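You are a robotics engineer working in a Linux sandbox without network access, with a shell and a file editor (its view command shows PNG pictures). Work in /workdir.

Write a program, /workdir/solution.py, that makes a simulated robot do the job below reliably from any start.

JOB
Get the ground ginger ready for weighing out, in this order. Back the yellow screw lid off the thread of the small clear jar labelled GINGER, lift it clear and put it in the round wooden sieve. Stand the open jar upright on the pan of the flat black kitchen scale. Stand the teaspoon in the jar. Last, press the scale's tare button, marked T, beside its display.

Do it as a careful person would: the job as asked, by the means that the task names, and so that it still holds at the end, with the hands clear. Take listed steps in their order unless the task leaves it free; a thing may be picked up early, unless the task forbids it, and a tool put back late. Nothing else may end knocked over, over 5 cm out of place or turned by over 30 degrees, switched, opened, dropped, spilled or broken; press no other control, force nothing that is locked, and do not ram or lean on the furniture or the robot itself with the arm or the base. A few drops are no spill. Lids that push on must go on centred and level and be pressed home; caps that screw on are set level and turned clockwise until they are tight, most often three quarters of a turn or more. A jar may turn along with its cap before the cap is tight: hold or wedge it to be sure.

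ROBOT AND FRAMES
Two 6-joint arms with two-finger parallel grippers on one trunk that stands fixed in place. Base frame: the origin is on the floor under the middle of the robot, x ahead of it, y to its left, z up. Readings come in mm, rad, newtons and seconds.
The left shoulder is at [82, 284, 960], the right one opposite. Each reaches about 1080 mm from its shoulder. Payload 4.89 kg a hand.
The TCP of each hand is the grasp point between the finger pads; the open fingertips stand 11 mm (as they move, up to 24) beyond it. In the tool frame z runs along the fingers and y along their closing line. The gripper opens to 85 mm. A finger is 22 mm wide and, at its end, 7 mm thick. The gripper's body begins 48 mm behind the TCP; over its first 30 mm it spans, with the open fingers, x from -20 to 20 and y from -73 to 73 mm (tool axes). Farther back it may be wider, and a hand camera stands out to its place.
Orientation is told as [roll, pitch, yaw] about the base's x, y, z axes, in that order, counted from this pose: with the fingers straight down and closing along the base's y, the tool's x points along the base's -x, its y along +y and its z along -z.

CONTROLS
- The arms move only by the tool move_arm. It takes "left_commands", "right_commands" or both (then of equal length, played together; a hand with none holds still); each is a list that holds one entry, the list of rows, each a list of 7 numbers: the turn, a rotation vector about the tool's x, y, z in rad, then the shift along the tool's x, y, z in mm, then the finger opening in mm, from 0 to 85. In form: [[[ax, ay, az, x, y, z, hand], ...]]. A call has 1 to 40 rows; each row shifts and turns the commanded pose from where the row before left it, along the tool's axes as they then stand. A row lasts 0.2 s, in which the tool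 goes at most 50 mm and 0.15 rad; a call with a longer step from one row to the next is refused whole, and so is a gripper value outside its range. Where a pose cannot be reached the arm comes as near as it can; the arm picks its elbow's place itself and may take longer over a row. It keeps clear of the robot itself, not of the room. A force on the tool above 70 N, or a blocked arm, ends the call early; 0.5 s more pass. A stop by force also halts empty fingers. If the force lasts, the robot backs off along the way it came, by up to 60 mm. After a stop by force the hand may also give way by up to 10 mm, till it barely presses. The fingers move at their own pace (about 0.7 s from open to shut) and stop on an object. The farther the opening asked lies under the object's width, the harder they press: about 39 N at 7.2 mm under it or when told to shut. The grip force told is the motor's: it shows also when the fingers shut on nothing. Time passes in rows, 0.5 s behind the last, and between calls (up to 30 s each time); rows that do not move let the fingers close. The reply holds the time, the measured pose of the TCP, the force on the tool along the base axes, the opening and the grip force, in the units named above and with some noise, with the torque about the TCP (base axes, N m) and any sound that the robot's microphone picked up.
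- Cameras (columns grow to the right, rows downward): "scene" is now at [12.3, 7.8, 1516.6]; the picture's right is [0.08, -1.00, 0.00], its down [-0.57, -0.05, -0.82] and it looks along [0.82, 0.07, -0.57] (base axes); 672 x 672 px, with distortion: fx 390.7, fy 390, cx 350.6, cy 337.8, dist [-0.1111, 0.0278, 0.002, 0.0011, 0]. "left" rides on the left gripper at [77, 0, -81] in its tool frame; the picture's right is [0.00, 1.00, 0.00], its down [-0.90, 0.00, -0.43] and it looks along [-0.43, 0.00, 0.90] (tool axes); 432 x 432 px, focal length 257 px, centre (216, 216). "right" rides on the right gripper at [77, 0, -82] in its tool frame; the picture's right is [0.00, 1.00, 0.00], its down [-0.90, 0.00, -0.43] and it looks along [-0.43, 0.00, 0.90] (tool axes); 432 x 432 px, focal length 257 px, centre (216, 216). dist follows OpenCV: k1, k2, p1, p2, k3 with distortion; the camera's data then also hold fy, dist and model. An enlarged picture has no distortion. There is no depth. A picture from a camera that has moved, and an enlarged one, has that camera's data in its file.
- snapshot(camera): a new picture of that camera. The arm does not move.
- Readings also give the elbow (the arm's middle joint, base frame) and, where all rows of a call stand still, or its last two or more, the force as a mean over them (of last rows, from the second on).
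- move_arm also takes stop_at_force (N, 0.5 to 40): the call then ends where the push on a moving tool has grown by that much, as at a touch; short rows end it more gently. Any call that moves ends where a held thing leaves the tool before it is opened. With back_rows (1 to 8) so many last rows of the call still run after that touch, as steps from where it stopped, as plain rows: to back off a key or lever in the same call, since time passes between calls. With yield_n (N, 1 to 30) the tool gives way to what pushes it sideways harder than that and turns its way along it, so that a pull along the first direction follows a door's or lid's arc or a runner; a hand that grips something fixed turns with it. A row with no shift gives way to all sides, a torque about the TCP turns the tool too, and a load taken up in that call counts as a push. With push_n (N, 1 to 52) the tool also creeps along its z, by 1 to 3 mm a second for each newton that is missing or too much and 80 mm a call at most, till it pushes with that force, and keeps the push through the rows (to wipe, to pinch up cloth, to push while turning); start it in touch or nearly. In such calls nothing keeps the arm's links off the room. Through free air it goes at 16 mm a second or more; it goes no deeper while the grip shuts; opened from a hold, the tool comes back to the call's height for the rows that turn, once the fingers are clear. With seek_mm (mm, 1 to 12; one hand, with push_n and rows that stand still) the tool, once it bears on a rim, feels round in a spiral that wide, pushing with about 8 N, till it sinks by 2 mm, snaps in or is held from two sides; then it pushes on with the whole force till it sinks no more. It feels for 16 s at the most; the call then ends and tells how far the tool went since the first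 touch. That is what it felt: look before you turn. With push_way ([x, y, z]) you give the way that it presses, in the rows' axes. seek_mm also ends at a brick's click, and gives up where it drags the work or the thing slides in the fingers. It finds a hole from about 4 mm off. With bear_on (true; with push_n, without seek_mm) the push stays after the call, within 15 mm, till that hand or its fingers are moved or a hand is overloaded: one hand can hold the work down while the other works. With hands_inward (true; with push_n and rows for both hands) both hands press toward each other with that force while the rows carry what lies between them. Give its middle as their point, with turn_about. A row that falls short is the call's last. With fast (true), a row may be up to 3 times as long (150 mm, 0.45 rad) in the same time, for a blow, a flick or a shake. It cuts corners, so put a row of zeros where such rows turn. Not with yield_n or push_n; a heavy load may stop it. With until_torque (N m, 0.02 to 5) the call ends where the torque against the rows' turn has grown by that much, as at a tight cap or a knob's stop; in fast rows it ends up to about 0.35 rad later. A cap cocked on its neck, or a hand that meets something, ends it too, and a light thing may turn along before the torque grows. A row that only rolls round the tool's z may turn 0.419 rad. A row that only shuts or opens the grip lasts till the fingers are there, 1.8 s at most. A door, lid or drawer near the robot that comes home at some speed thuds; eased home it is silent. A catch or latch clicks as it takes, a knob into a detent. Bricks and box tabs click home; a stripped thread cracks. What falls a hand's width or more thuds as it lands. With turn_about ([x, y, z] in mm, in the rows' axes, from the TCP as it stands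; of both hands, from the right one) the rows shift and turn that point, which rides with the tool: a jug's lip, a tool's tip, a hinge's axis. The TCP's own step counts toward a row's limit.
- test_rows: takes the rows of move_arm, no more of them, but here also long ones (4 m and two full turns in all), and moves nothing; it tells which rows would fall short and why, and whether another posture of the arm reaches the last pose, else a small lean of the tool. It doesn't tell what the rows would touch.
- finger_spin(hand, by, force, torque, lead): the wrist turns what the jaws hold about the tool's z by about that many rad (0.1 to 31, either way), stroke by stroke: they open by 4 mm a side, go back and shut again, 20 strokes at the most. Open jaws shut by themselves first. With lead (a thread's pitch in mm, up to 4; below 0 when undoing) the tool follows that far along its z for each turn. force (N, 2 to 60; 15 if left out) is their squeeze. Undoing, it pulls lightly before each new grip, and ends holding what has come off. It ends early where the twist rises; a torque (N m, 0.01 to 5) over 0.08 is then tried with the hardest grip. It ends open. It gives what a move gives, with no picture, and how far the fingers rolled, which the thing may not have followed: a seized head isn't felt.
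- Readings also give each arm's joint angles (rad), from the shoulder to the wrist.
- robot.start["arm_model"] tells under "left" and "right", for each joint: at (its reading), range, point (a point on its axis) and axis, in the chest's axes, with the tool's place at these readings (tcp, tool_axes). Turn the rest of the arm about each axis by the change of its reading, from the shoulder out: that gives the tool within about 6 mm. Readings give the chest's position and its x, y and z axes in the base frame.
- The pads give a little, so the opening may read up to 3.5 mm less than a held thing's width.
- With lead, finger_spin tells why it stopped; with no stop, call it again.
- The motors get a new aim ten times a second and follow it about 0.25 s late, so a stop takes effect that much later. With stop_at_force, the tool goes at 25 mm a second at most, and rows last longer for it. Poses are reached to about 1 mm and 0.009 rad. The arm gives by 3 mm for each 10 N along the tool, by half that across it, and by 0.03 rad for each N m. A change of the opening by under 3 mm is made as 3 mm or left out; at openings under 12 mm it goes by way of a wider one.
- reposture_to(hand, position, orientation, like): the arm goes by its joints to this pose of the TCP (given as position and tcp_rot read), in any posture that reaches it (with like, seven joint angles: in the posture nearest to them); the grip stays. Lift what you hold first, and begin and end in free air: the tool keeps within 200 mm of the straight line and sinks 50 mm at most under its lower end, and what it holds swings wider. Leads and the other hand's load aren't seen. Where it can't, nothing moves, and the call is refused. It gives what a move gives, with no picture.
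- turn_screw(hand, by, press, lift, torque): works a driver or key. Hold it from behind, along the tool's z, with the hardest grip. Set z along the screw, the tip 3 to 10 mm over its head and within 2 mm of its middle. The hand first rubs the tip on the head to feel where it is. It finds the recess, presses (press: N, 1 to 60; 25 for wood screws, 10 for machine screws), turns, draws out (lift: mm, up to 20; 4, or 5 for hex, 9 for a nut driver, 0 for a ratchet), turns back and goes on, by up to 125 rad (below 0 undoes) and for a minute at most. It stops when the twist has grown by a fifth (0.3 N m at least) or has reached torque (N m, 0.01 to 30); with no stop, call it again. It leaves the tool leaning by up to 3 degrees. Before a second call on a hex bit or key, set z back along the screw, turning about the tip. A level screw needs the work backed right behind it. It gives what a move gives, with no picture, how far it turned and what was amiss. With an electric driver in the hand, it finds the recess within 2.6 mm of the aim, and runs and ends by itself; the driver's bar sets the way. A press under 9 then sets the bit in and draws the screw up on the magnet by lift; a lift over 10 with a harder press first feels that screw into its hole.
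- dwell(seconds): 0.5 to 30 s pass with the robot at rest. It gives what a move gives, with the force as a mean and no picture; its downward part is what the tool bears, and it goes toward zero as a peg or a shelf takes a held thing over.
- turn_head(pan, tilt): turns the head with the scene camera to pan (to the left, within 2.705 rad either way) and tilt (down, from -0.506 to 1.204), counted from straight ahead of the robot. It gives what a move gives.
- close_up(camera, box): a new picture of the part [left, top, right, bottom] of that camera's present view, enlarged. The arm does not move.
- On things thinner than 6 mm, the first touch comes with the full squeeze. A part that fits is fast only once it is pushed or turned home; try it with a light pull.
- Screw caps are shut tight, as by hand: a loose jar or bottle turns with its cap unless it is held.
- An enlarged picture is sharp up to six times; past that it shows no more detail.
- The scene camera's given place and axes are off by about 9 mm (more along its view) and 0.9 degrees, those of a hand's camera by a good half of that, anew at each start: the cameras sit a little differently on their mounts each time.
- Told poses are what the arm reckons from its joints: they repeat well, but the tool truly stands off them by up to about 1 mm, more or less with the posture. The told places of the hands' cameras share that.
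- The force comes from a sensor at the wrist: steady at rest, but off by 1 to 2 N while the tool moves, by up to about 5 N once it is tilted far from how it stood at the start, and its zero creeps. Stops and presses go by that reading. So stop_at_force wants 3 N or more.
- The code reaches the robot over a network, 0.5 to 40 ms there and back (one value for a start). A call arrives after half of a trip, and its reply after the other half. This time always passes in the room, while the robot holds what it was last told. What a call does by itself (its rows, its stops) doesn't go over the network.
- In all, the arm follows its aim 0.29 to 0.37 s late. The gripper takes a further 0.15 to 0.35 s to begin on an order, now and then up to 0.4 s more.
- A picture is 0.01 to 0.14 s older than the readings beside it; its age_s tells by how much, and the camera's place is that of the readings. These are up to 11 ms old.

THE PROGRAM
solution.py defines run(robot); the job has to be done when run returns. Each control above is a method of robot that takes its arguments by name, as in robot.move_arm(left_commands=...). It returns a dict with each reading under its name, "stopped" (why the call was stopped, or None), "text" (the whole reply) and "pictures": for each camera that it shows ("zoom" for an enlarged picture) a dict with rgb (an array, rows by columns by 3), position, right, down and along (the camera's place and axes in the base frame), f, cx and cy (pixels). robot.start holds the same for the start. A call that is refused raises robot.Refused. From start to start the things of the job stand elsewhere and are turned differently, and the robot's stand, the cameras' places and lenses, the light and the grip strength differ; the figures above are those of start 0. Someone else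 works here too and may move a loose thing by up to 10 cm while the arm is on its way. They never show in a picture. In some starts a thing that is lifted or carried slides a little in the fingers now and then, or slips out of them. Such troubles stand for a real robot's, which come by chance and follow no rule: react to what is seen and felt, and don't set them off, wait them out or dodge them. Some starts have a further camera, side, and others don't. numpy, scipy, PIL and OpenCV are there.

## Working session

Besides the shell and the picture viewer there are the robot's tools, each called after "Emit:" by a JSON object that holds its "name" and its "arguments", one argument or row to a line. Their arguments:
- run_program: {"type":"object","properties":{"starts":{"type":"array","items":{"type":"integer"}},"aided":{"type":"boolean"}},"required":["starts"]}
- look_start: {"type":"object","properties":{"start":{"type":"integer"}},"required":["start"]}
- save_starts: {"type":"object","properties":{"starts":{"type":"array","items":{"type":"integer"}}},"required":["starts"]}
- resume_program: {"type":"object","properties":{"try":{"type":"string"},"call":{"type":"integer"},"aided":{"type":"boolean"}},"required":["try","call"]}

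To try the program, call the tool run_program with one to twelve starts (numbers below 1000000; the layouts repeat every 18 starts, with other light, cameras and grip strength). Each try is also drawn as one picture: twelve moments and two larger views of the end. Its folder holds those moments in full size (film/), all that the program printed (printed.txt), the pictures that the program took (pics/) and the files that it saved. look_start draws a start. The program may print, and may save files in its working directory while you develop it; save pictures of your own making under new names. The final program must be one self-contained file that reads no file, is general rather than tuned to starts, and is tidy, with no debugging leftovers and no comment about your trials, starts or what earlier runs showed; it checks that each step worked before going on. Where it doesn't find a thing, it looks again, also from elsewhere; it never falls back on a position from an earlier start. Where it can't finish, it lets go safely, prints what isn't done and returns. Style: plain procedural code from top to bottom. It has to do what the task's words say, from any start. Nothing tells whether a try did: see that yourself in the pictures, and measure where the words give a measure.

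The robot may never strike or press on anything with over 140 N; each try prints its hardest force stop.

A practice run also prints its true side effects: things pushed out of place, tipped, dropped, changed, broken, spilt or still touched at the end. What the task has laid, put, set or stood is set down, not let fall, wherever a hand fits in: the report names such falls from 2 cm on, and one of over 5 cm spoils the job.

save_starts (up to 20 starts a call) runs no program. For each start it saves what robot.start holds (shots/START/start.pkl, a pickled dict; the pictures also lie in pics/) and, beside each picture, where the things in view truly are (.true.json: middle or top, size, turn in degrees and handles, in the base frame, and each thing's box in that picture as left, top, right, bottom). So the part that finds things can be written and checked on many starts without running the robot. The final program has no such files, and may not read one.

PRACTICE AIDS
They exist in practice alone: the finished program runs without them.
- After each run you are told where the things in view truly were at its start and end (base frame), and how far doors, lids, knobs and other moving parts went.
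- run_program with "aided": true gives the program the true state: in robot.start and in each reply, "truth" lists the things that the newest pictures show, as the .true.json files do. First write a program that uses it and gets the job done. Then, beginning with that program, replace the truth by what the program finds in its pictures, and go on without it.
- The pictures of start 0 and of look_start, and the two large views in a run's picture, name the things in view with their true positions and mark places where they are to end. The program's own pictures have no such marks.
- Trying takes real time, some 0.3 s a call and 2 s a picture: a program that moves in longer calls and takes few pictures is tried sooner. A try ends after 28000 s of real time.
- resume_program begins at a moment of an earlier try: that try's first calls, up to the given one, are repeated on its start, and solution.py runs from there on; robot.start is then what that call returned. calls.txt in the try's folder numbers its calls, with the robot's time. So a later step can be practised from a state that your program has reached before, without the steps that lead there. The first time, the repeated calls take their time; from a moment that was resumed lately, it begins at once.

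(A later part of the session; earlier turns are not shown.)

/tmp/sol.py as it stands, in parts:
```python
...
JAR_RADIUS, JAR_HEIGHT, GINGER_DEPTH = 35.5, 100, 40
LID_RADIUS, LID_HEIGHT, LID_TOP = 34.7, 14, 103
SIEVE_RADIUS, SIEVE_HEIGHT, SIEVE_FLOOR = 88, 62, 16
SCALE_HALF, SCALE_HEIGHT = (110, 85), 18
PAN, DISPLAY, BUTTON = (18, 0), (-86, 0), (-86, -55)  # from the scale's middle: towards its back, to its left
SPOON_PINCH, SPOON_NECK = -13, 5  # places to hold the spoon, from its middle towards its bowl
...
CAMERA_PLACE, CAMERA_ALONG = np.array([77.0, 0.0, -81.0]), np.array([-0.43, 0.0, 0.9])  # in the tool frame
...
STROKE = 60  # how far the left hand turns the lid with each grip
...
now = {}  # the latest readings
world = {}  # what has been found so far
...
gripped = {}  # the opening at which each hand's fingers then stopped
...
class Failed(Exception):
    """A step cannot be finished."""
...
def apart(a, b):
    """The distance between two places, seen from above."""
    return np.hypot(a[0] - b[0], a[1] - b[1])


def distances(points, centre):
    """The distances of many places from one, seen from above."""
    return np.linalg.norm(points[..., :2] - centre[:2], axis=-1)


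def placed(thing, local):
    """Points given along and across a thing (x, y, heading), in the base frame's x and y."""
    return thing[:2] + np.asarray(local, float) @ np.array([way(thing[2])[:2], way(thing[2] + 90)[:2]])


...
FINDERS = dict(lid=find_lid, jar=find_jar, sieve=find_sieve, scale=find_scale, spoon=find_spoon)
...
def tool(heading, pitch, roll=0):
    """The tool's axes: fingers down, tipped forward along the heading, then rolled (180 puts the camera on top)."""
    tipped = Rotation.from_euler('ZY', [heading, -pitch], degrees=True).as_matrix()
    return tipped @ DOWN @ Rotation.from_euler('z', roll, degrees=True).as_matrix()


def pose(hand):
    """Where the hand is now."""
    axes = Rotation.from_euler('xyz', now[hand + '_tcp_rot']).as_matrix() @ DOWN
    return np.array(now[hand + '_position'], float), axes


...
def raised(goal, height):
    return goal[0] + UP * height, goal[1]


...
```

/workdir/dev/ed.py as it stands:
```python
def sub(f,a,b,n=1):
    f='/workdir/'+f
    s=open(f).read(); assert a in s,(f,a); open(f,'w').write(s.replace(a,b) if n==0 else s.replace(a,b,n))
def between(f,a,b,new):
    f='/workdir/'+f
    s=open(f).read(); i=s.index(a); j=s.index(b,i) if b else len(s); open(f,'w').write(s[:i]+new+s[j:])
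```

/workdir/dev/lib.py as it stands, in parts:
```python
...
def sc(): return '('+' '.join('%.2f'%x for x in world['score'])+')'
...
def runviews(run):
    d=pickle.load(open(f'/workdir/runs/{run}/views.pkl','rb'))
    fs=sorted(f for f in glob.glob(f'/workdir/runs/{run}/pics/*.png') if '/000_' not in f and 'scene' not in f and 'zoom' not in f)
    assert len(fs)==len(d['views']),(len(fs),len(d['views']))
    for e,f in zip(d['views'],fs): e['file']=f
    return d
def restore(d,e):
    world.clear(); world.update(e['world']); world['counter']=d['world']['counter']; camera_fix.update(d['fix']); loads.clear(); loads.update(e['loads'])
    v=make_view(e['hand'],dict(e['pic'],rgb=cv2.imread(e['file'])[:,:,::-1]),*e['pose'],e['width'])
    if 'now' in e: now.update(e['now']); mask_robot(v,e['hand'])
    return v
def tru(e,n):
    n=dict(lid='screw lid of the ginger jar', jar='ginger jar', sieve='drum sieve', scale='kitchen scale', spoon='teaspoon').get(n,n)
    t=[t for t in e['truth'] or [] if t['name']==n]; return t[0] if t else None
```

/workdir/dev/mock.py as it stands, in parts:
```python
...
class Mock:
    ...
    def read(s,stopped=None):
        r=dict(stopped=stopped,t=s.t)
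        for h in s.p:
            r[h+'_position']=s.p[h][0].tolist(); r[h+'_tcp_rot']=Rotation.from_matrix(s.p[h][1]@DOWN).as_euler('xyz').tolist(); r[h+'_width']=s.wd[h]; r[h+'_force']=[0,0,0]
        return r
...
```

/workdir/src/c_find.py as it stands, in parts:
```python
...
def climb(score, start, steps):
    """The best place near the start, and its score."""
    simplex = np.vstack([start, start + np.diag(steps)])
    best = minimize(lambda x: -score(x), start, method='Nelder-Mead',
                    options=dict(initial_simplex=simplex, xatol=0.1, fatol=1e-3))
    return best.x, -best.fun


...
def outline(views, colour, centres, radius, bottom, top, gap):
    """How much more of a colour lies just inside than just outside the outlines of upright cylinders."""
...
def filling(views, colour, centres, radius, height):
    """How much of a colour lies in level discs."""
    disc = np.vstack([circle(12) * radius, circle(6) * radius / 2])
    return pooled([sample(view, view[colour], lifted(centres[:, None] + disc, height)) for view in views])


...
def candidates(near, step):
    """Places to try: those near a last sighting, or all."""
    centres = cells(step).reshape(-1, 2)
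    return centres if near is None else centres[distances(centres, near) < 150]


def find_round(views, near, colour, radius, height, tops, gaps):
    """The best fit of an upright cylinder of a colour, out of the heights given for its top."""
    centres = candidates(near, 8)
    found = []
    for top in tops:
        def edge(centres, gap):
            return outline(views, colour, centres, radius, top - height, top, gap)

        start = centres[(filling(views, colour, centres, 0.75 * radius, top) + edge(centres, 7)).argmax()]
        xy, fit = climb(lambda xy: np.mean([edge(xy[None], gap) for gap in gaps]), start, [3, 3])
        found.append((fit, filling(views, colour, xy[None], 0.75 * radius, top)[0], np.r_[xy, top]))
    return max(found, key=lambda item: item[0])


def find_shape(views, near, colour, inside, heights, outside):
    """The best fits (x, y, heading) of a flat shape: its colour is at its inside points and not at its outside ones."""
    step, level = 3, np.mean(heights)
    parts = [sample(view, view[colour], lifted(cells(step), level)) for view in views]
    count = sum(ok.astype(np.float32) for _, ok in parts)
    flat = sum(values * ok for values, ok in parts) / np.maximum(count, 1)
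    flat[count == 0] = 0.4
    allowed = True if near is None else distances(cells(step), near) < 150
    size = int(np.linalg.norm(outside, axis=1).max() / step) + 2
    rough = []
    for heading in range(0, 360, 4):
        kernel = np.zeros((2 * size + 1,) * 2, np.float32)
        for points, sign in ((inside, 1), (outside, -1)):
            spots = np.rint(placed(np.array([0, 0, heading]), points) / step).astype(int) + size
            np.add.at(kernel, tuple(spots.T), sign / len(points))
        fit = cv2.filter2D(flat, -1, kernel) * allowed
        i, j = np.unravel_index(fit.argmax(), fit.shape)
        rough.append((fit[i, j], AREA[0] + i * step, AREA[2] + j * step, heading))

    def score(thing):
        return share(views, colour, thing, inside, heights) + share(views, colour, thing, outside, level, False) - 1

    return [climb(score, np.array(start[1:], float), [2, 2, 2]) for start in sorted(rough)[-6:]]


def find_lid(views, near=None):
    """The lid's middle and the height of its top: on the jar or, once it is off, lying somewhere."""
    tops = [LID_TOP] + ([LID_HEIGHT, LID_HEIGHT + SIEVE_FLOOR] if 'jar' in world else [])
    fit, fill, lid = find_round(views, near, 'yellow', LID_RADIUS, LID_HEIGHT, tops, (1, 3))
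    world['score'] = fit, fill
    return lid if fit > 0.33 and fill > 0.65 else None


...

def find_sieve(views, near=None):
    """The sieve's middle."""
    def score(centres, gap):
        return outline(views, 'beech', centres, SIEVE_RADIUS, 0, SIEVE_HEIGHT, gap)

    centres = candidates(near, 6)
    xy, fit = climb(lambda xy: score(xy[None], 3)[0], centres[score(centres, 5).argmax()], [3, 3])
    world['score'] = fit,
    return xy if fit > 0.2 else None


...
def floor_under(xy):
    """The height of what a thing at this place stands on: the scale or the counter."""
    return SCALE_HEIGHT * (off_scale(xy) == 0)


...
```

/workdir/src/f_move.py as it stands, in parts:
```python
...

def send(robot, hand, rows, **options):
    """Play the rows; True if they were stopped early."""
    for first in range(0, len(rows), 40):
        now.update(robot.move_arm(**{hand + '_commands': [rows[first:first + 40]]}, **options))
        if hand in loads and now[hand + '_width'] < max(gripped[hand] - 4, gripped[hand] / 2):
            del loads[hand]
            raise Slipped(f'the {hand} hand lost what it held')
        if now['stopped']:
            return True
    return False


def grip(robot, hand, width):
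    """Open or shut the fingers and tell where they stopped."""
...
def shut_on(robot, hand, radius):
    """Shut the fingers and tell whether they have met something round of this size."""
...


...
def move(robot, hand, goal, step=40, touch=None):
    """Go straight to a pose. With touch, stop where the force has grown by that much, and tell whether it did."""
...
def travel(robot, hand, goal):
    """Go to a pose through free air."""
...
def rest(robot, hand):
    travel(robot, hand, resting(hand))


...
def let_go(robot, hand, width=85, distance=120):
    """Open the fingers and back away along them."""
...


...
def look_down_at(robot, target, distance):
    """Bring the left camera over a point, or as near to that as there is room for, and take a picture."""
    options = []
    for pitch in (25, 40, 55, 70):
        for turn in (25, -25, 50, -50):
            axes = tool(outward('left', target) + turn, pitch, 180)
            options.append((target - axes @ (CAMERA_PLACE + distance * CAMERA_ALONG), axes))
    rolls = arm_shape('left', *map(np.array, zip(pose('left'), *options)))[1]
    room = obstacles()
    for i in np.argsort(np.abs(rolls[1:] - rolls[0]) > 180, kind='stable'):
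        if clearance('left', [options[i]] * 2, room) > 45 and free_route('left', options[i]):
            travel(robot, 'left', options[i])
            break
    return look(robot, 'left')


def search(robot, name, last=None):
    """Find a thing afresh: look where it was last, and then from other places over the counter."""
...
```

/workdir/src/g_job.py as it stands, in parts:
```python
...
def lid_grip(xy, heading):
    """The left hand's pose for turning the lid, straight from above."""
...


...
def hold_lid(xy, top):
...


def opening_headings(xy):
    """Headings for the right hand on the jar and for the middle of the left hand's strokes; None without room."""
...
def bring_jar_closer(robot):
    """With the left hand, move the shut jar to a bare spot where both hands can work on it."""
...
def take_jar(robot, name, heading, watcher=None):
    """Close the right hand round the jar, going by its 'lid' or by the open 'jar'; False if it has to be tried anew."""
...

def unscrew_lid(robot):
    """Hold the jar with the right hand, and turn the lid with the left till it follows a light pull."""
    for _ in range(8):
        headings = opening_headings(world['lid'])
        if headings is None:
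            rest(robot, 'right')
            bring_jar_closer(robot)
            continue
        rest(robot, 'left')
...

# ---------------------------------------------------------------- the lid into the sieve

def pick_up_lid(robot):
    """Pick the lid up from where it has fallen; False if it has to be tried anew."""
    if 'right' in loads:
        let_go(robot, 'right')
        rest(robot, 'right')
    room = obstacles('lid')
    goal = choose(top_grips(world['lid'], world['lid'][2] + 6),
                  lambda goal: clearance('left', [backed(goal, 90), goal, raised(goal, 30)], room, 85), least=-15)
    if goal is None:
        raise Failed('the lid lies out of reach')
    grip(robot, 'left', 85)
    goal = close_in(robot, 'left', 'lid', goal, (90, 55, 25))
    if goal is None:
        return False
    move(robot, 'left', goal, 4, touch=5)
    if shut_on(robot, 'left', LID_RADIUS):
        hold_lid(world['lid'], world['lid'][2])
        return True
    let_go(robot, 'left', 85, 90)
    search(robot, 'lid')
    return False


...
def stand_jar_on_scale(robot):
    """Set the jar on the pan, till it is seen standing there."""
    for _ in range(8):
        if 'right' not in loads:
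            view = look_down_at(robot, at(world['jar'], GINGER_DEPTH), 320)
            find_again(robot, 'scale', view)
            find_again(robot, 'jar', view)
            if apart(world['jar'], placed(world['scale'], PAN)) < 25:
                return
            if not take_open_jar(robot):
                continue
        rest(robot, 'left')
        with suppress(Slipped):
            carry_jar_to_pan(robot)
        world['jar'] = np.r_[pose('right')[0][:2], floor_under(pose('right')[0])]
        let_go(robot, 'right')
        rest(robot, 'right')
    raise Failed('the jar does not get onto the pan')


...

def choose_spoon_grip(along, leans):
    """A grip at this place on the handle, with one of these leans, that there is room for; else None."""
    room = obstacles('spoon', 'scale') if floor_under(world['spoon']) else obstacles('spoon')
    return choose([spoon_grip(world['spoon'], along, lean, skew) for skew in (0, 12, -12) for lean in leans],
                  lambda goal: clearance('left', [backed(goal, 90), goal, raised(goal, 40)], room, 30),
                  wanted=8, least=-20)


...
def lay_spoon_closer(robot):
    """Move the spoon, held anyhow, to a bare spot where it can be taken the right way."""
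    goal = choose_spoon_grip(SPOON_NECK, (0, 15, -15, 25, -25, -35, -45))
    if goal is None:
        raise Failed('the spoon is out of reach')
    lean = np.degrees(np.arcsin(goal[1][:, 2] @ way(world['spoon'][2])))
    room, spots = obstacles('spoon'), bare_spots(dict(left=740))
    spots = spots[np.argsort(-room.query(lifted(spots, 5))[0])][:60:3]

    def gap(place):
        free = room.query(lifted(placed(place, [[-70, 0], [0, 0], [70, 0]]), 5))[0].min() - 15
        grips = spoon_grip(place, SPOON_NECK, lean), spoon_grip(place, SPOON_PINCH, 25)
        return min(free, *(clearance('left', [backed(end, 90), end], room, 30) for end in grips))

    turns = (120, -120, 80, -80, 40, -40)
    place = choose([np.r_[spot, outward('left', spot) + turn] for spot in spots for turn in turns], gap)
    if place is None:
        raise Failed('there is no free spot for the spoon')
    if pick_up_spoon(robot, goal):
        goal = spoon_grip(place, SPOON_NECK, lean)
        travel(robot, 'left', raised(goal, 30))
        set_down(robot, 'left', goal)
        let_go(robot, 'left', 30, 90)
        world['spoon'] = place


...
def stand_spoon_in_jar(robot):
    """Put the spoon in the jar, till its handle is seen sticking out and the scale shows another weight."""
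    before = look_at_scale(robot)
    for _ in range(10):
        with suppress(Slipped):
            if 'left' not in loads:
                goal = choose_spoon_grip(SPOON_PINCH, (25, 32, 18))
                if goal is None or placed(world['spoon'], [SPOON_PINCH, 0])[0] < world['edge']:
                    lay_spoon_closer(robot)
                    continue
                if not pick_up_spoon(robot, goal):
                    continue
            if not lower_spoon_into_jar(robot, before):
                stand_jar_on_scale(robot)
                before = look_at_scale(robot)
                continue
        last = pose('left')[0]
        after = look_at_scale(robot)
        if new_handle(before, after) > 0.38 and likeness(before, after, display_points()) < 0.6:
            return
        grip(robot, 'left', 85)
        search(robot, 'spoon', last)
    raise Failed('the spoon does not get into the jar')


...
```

View /workdir/dev/t.png

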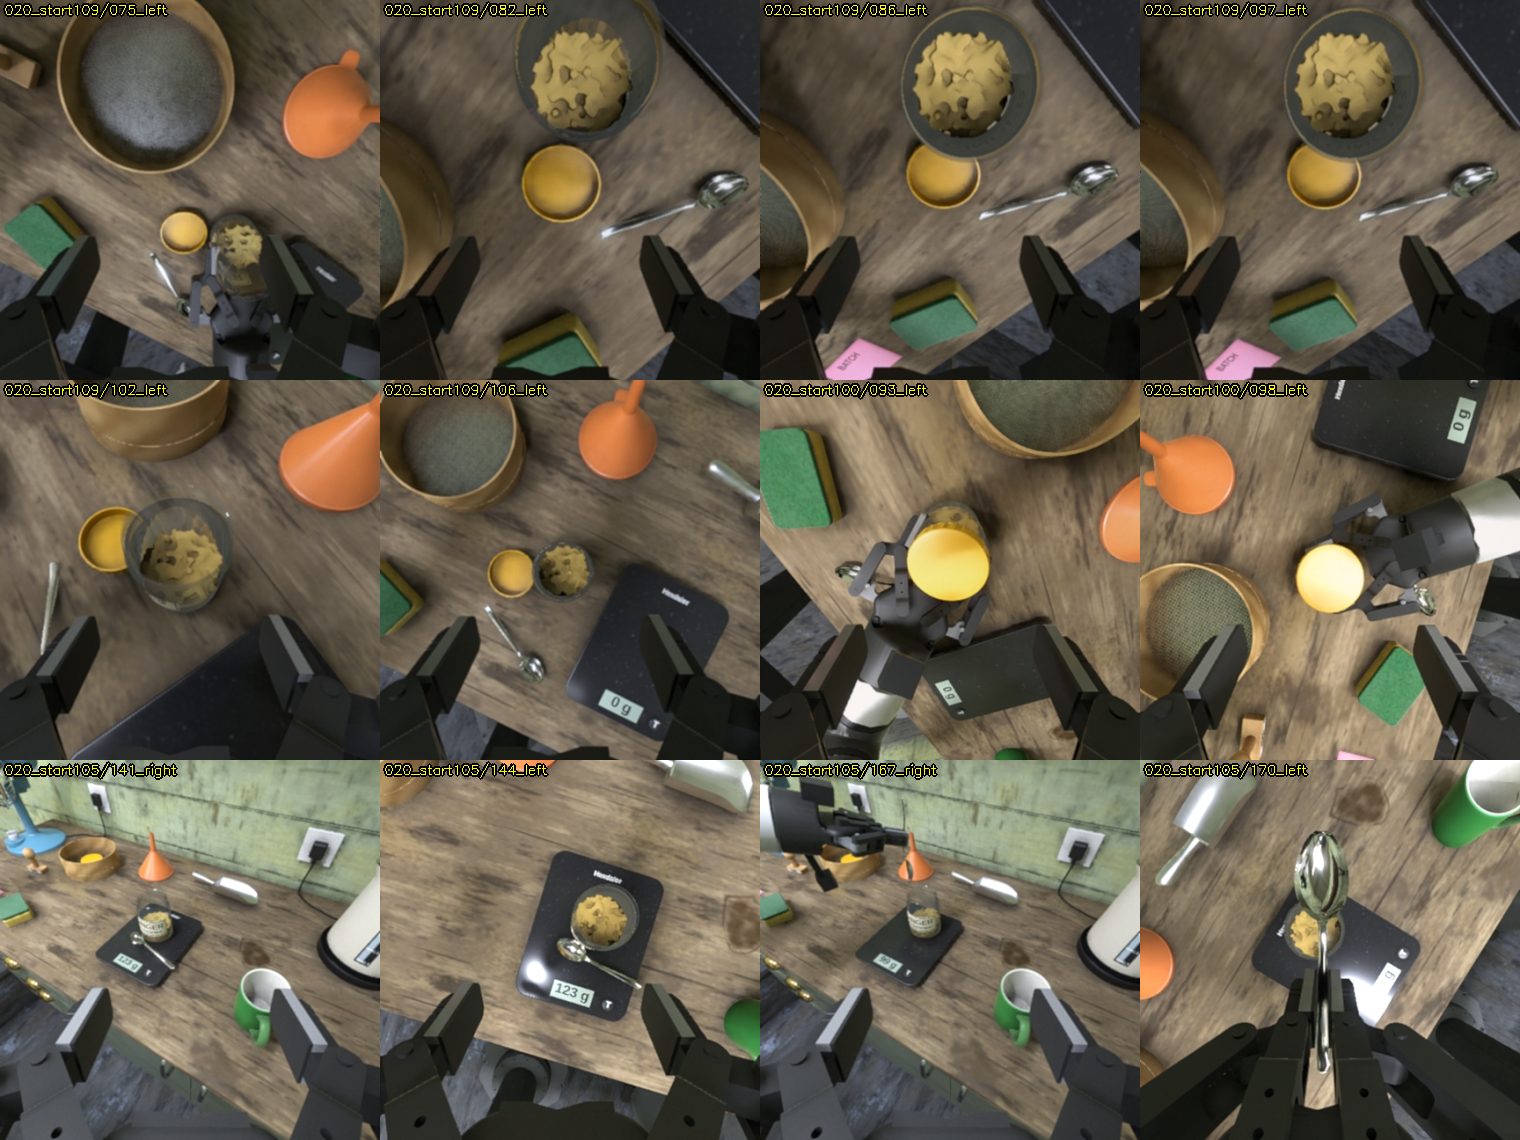

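```bash
cd /workdir && python - <<'EOF'
import sys; sys.path.insert(0,'dev')
from ed import sub, between
f='src/c_find.py'
s=open(f).read()
a=s.index('def find_round('); b=s.index('def find_shape(')
s=s[:a]+'''def find_round(views, centres, colour, radius, height, top, gaps):
    """Fit an upright cylinder of a colour, starting from the best of these places: its edge, its fill, and its place."""
    def edge(centres, gap):
        return outline(views, colour, centres, radius, top - height, top, gap)

    start = centres[(filling(views, colour, centres, 0.75 * radius, top) + edge(centres, 7)).argmax()]
    xy, fit = climb(lambda xy: np.mean([edge(xy[None], gap) for gap in gaps]), start, [3, 3])
    return fit, filling(views, colour, xy[None], 0.75 * radius, top)[0], np.r_[xy, top]


'''+s[b:]
a=s.index('def find_lid('); b=s.index('def find_sieve(')
s=s[:a]+'''def lid_tops(xy):
    """The height that the lid's top would have at each place: on the jar or, once it is off, on what is there."""
    if 'jar' not in world:
        return np.full(len(xy), LID_TOP)
    floor = np.where(distances(xy, world['sieve']) < SIEVE_RADIUS, SIEVE_FLOOR, floor_under(xy))
    return np.where(distances(xy, world['jar']) < JAR_RADIUS + 20, LID_TOP, floor + LID_HEIGHT)


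def find_lid(views, near=None):
    """The lid's middle and the height of its top."""
    centres = candidates(near, 8)
    tops = lid_tops(centres)
    found = [find_round(views, centres[tops == top], 'yellow', LID_RADIUS, LID_HEIGHT, top, (1, 3)) for top in set(tops)]
    world['score'] = max(found, key=lambda item: item[0])[:2]
    found = [(fit, lid) for fit, fill, lid in found if fit > 0.33 and fill > 0.6 and lid_tops(lid[None]) == lid[2]]
    return max(found, key=lambda item: item[0])[1] if found else None


def find_jar(views, near=None):
    """The open jar's middle, by the ginger in it, and the height of what it stands on."""
    base = SCALE_HEIGHT / 2
    for _ in range(2):
        centres = candidates(near, 8)
        centres = centres[distances(centres, world['sieve']) > SIEVE_RADIUS]
        top = GINGER_DEPTH + base
        fit, fill, near = find_round(views, centres, 'ginger', JAR_RADIUS - 3, GINGER_DEPTH - 3, top, (3, 6))
        base = floor_under(near)
    world['score'] = fit, fill
    return np.r_[near[:2], base] if fit > 0.3 and fill > 0.5 else None


'''+s[b:]
open(f,'w').write(s)

f='src/f_move.py'
sub(f,'''    """Bring the left camera over a point, or as near to that as there is room for, and take a picture."""
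    options = []
''','''    """Bring the left camera over a point, as near as there is room for, and take a picture past what the hand holds."""
    sight = CAMERA_PLACE + distance * (CAMERA_ALONG + [0, 0.35 * ('left' in loads), 0])
    options = []
''')
sub(f,"options.append((target - axes @ (CAMERA_PLACE + distance * CAMERA_ALONG), axes))","options.append((target - axes @ sight, axes))")

f='src/g_job.py'
s=open(f).read()
a=s.index('def unscrew_lid('); b=s.index('# ---------------------------------------------------------------- the lid into the sieve')
s=s[:a]+'''def steady_jar(robot):
    """Take hold of the shut jar with the right hand; gives the heading for the middle of the left hand's strokes."""
    for _ in range(8):
        headings = opening_headings(world['lid'])
        if headings is None:
            rest(robot, 'right')
            bring_jar_closer(robot)
            continue
        rest(robot, 'left')
        if take_jar(robot, 'lid', headings[0]):
            return headings[1]
    raise Failed('the jar could not be taken hold of')


def unscrew_lid(robot):
    """Hold the jar with the right hand, and turn the lid with the left till it follows a light pull."""
    heading = steady_jar(robot)
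    start = lid_grip(world['lid'], heading - STROKE / 2)
    travel(robot, 'left', raised(start, 45))
    if move(robot, 'left', start, touch=10):
        raise Failed('the left hand does not get onto the lid')
    for stroke in range(16):
        if not shut_on(robot, 'left', LID_RADIUS):
            raise Failed('the left hand does not get a grip on the lid')
        move(robot, 'left', (pose('left')[0], tool(heading + STROKE / 2, 0, 180)))
        if stroke >= 2 and not move(robot, 'left', raised(pose('left'), 18), 1.5, touch=6) or emptied('left'):
            break
        grip(robot, 'left', 80)
        move(robot, 'left', start)
    else:
        raise Failed('the lid does not come off its thread')
    world['jar'] = np.r_[world['lid'][:2], 0]
    hold_lid(pose('left')[0], LID_TOP + pose('left')[0][2] - start[0][2])


'''+s[b:]
open(f,'w').write(s)
sub(f,'''    """Pick the lid up from where it has fallen; False if it has to be tried anew."""
    if 'right' in loads:
        let_go(robot, 'right')
        rest(robot, 'right')
    room''','''    """Pick the lid up from where it has fallen; False if it has to be tried anew."""
    if 'right' in loads:
        let_go(robot, 'right')
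        rest(robot, 'right')
    if world['lid'][2] == LID_TOP:  # back on the jar, it may have caught the thread
        del world['jar']
        unscrew_lid(robot)
        return True
    room''')
sub(f,'''def choose_spoon_grip(along, leans):
    """A grip at this place on the handle, with one of these leans, that there is room for; else None."""''','''def choose_spoon_grip(along, leans, least):
    """A grip at this place on the handle, with one of these leans, that leaves the least gap; else None."""''')
sub(f,"wanted=8, least=-20)","wanted=8, least=least)")
sub(f,"choose_spoon_grip(SPOON_NECK, (0, 15, -15, 25, -25, -35, -45))","choose_spoon_grip(SPOON_NECK, (0, 15, -15, 25, -25, -35, -45), -20)")
sub(f,"choose_spoon_grip(SPOON_PINCH, (25, 32, 18))","choose_spoon_grip(SPOON_PINCH, (25, 32, 18), 0)")
sub(f,"placed(world['scale'], PAN)) < 25:","placed(world['scale'], PAN)) < 30:")
f='src/f_move.py'
sub(f,'''def send(robot, hand, rows, **options):''','''def emptied(hand):
    """Whether the fingers have closed on, past what they had gripped."""
    return now[hand + '_width'] < max(gripped[hand] - 4, gripped[hand] / 2)


def send(robot, hand, rows, **options):''')
sub(f,"        if hand in loads and now[hand + '_width'] < max(gripped[hand] - 4, gripped[hand] / 2):","        if hand in loads and emptied(hand):")
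EOF
python - <<'EOF'
import glob,re
# width change while turning the lid
m=0
for f in sorted(glob.glob('/workdir/runs/0[12][07-9]_*/debug.txt')):
    g=None
    for l in open(f):
        w=l.split()
        if len(w)>3 and w[2]=='L' and ('unscrew' in l or 'shut_on' in l):
            x=float(re.search(r' w (\S+)',l).group(1))
            if 'grip' in w[3]: g=x
            elif g and g<75: m=max(m,g-x)
print(m)
EOF
sed -n '/^def lay_lid_in_sieve/,/^# ----/p' src/g_job.py
```

```text
0.5999999999999943
def lay_lid_in_sieve(robot):
    """Lift the lid clear and lay it in the sieve, till it is seen there."""
    for _ in range(10):
        with suppress(Slipped):
            if 'left' not in loads and not pick_up_lid(robot):
                continue
            if 'lid' in world:
                del world['lid']
                move(robot, 'left', raised(pose('left'), 18), 10)
            if not lower_lid_into_sieve(robot):
                continue
        if opening['left'] == 0:
            let_go(robot, 'left', 85, 60)
        world['lid'] = np.r_[pose('left')[0][:2], 0]
        view = look(robot, 'left')
        lid, sieve = find_lid([view]), find_sieve([view], world['sieve'])
        if lid is None or sieve is None:
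            search(robot, 'sieve')
            search(robot, 'lid')
        else:
            world.update(lid=lid, sieve=sieve)
        if apart(world['lid'], world['sieve']) < SIEVE_RADIUS - LID_RADIUS + 5:
            return
    raise Failed('the lid does not get into the sieve')


# ---------------------------------------------------------------- the jar onto the scale
```

```bash
cd /workdir && python - <<'EOF'
import sys; sys.path.insert(0,'dev')
from ed import sub
sub('src/g_job.py',"""        if stroke >= 2 and not move(robot, 'left', raised(pose('left'), 18), 1.5, touch=6) or emptied('left'):
            break
""","""        follows = stroke >= 2 and not move(robot, 'left', raised(pose('left'), 18), 1.5, touch=6)
        if follows or emptied('left'):
            break
""")
EOF
cat > dev/t20.py <<'EOF'
import sys; sys.path.insert(0,'dev')
exec(open('dev/lib.py').read())
for f in sorted(glob.glob('runs/019_*/views.pkl')+glob.glob('runs/020_start10[12459]/views.pkl')):
    run=f.split('/')[1]; d=runviews(run); o=[]
    for e in d['views']:
        n='lid' if 'lay_lid' in e['where'] and 'lower_lid' not in e['where'] or 'pick_up_lid' in e['where'] else 'jar' if e['hand']=='left' and ('stand_jar' in e['where'] and 'carry' not in e['where'] or 'take_jar' in e['where']) else None
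        if not n: continue
        v=restore(d,e); t=tru(e,n); x=FINDERS[n]([v],None if e['where'].startswith('lay_lid') else world[n])
        o.append(f"{n} {'None' if x is None else '%.0f/%.0f'%(apart(x,t['centre']),x[2])}{sc()}")
    print(run,' '.join(o)[:600])
EOF
OMP_NUM_THREADS=1 python dev/t20.py; OMP_NUM_THREADS=1 python dev/mock.py -p :0 :1 :2 | grep -E "Not|hard|arms|Trace|Error"
```

```text
019_start56 lid 1/30(0.98 1.00) jar 2/18(0.92 0.96)
019_start57 lid 1/30(0.95 1.00)
019_start58 lid 2/30(0.97 1.00) jar 1/18(0.96 0.99)
019_start59 lid 1/30(0.95 1.00) jar 2/18(0.96 0.98)
019_start60 lid 3/30(0.47 0.99) jar 0/18(0.92 0.96)
019_start61 lid 0/30(0.75 1.00) jar 1/18(0.89 0.93)
019_start62 lid 0/30(0.97 1.00) jar 1/18(0.94 0.97)
019_start63 lid 1/30(0.93 1.00) jar 1/18(0.95 0.96)
019_start64 lid 1/30(0.85 1.00) jar 3/18(0.98 0.98)
019_start65 lid 1/30(0.96 1.00) jar 1/18(0.53 0.77)
019_start66 lid 1/30(0.95 1.00) jar 1/18(0.93 0.96)
019_start67 lid 1/30(0.87 1.00) jar 2/18(0.94 0.96)
020_start101 lid 0/14(0.93 1.00) lid 2/14(0.72 0.88) lid 2/14(0.74 0.94) lid 2/14(0.71 0.94) lid 1/30(0.98 1.00) jar 1/0(0.97 0.99) jar 2/0(0.98 0.98) jar 1/0(0.96 0.99) jar 2/0(0.96 0.99) jar 2/0(0.95 0.98) jar 2/0(0.95 0.99) jar 1/0(0.96 0.99) jar 2/18(0.55 0.80)
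020_start102 lid 1/14(0.93 1.00) lid 1/14(0.98 1.00) lid 2/14(0.94 1.00) lid 2/14(0.84 1.00) lid 0/30(0.95 1.00) jar 2/0(0.93 0.97) jar 2/0(0.92 0.95) jar 2/0(0.91 0.95) jar 2/0(0.90 0.95) jar 2/0(0.91 0.95) jar 2/0(0.89 0.93) jar 1/0(0.89 0.92) jar 2/18(0.94 0.97)
020_start104 lid 0/30(0.97 1.00) jar 2/0(0.98 0.99) jar 1/0(0.98 0.98) jar 1/0(0.98 0.98) jar 1/0(0.98 0.98) jar 1/0(0.98 0.98) jar 1/0(0.98 0.98) jar 1/0(0.98 0.99) jar 2/18(0.95 0.96)
020_start105 lid 1/30(0.87 1.00) jar 2/18(0.99 1.00) jar None(0.03 0.06) jar None(0.22 0.00)
020_start109 lid 3/14(0.67 0.80) lid None(0.30 0.83) lid None(0.29 0.83) lid 2/14(0.64 0.69) lid 2/14(0.63 0.70) lid None(0.31 0.82) lid None(0.31 0.83) lid 3/14(0.66 0.71) lid None(0.21 0.33) lid None(0.58 0.52) lid None(0.58 0.52) lid None(0.30 0.83) lid None(0.31 0.82) lid 2/14(0.65 0.69) lid 2/14(0.64 0.69) lid None(0.31 0.83) lid None(0.31 0.83) lid 2/14(0.65 0.69) lid 2/14(0.65 0.69)
```

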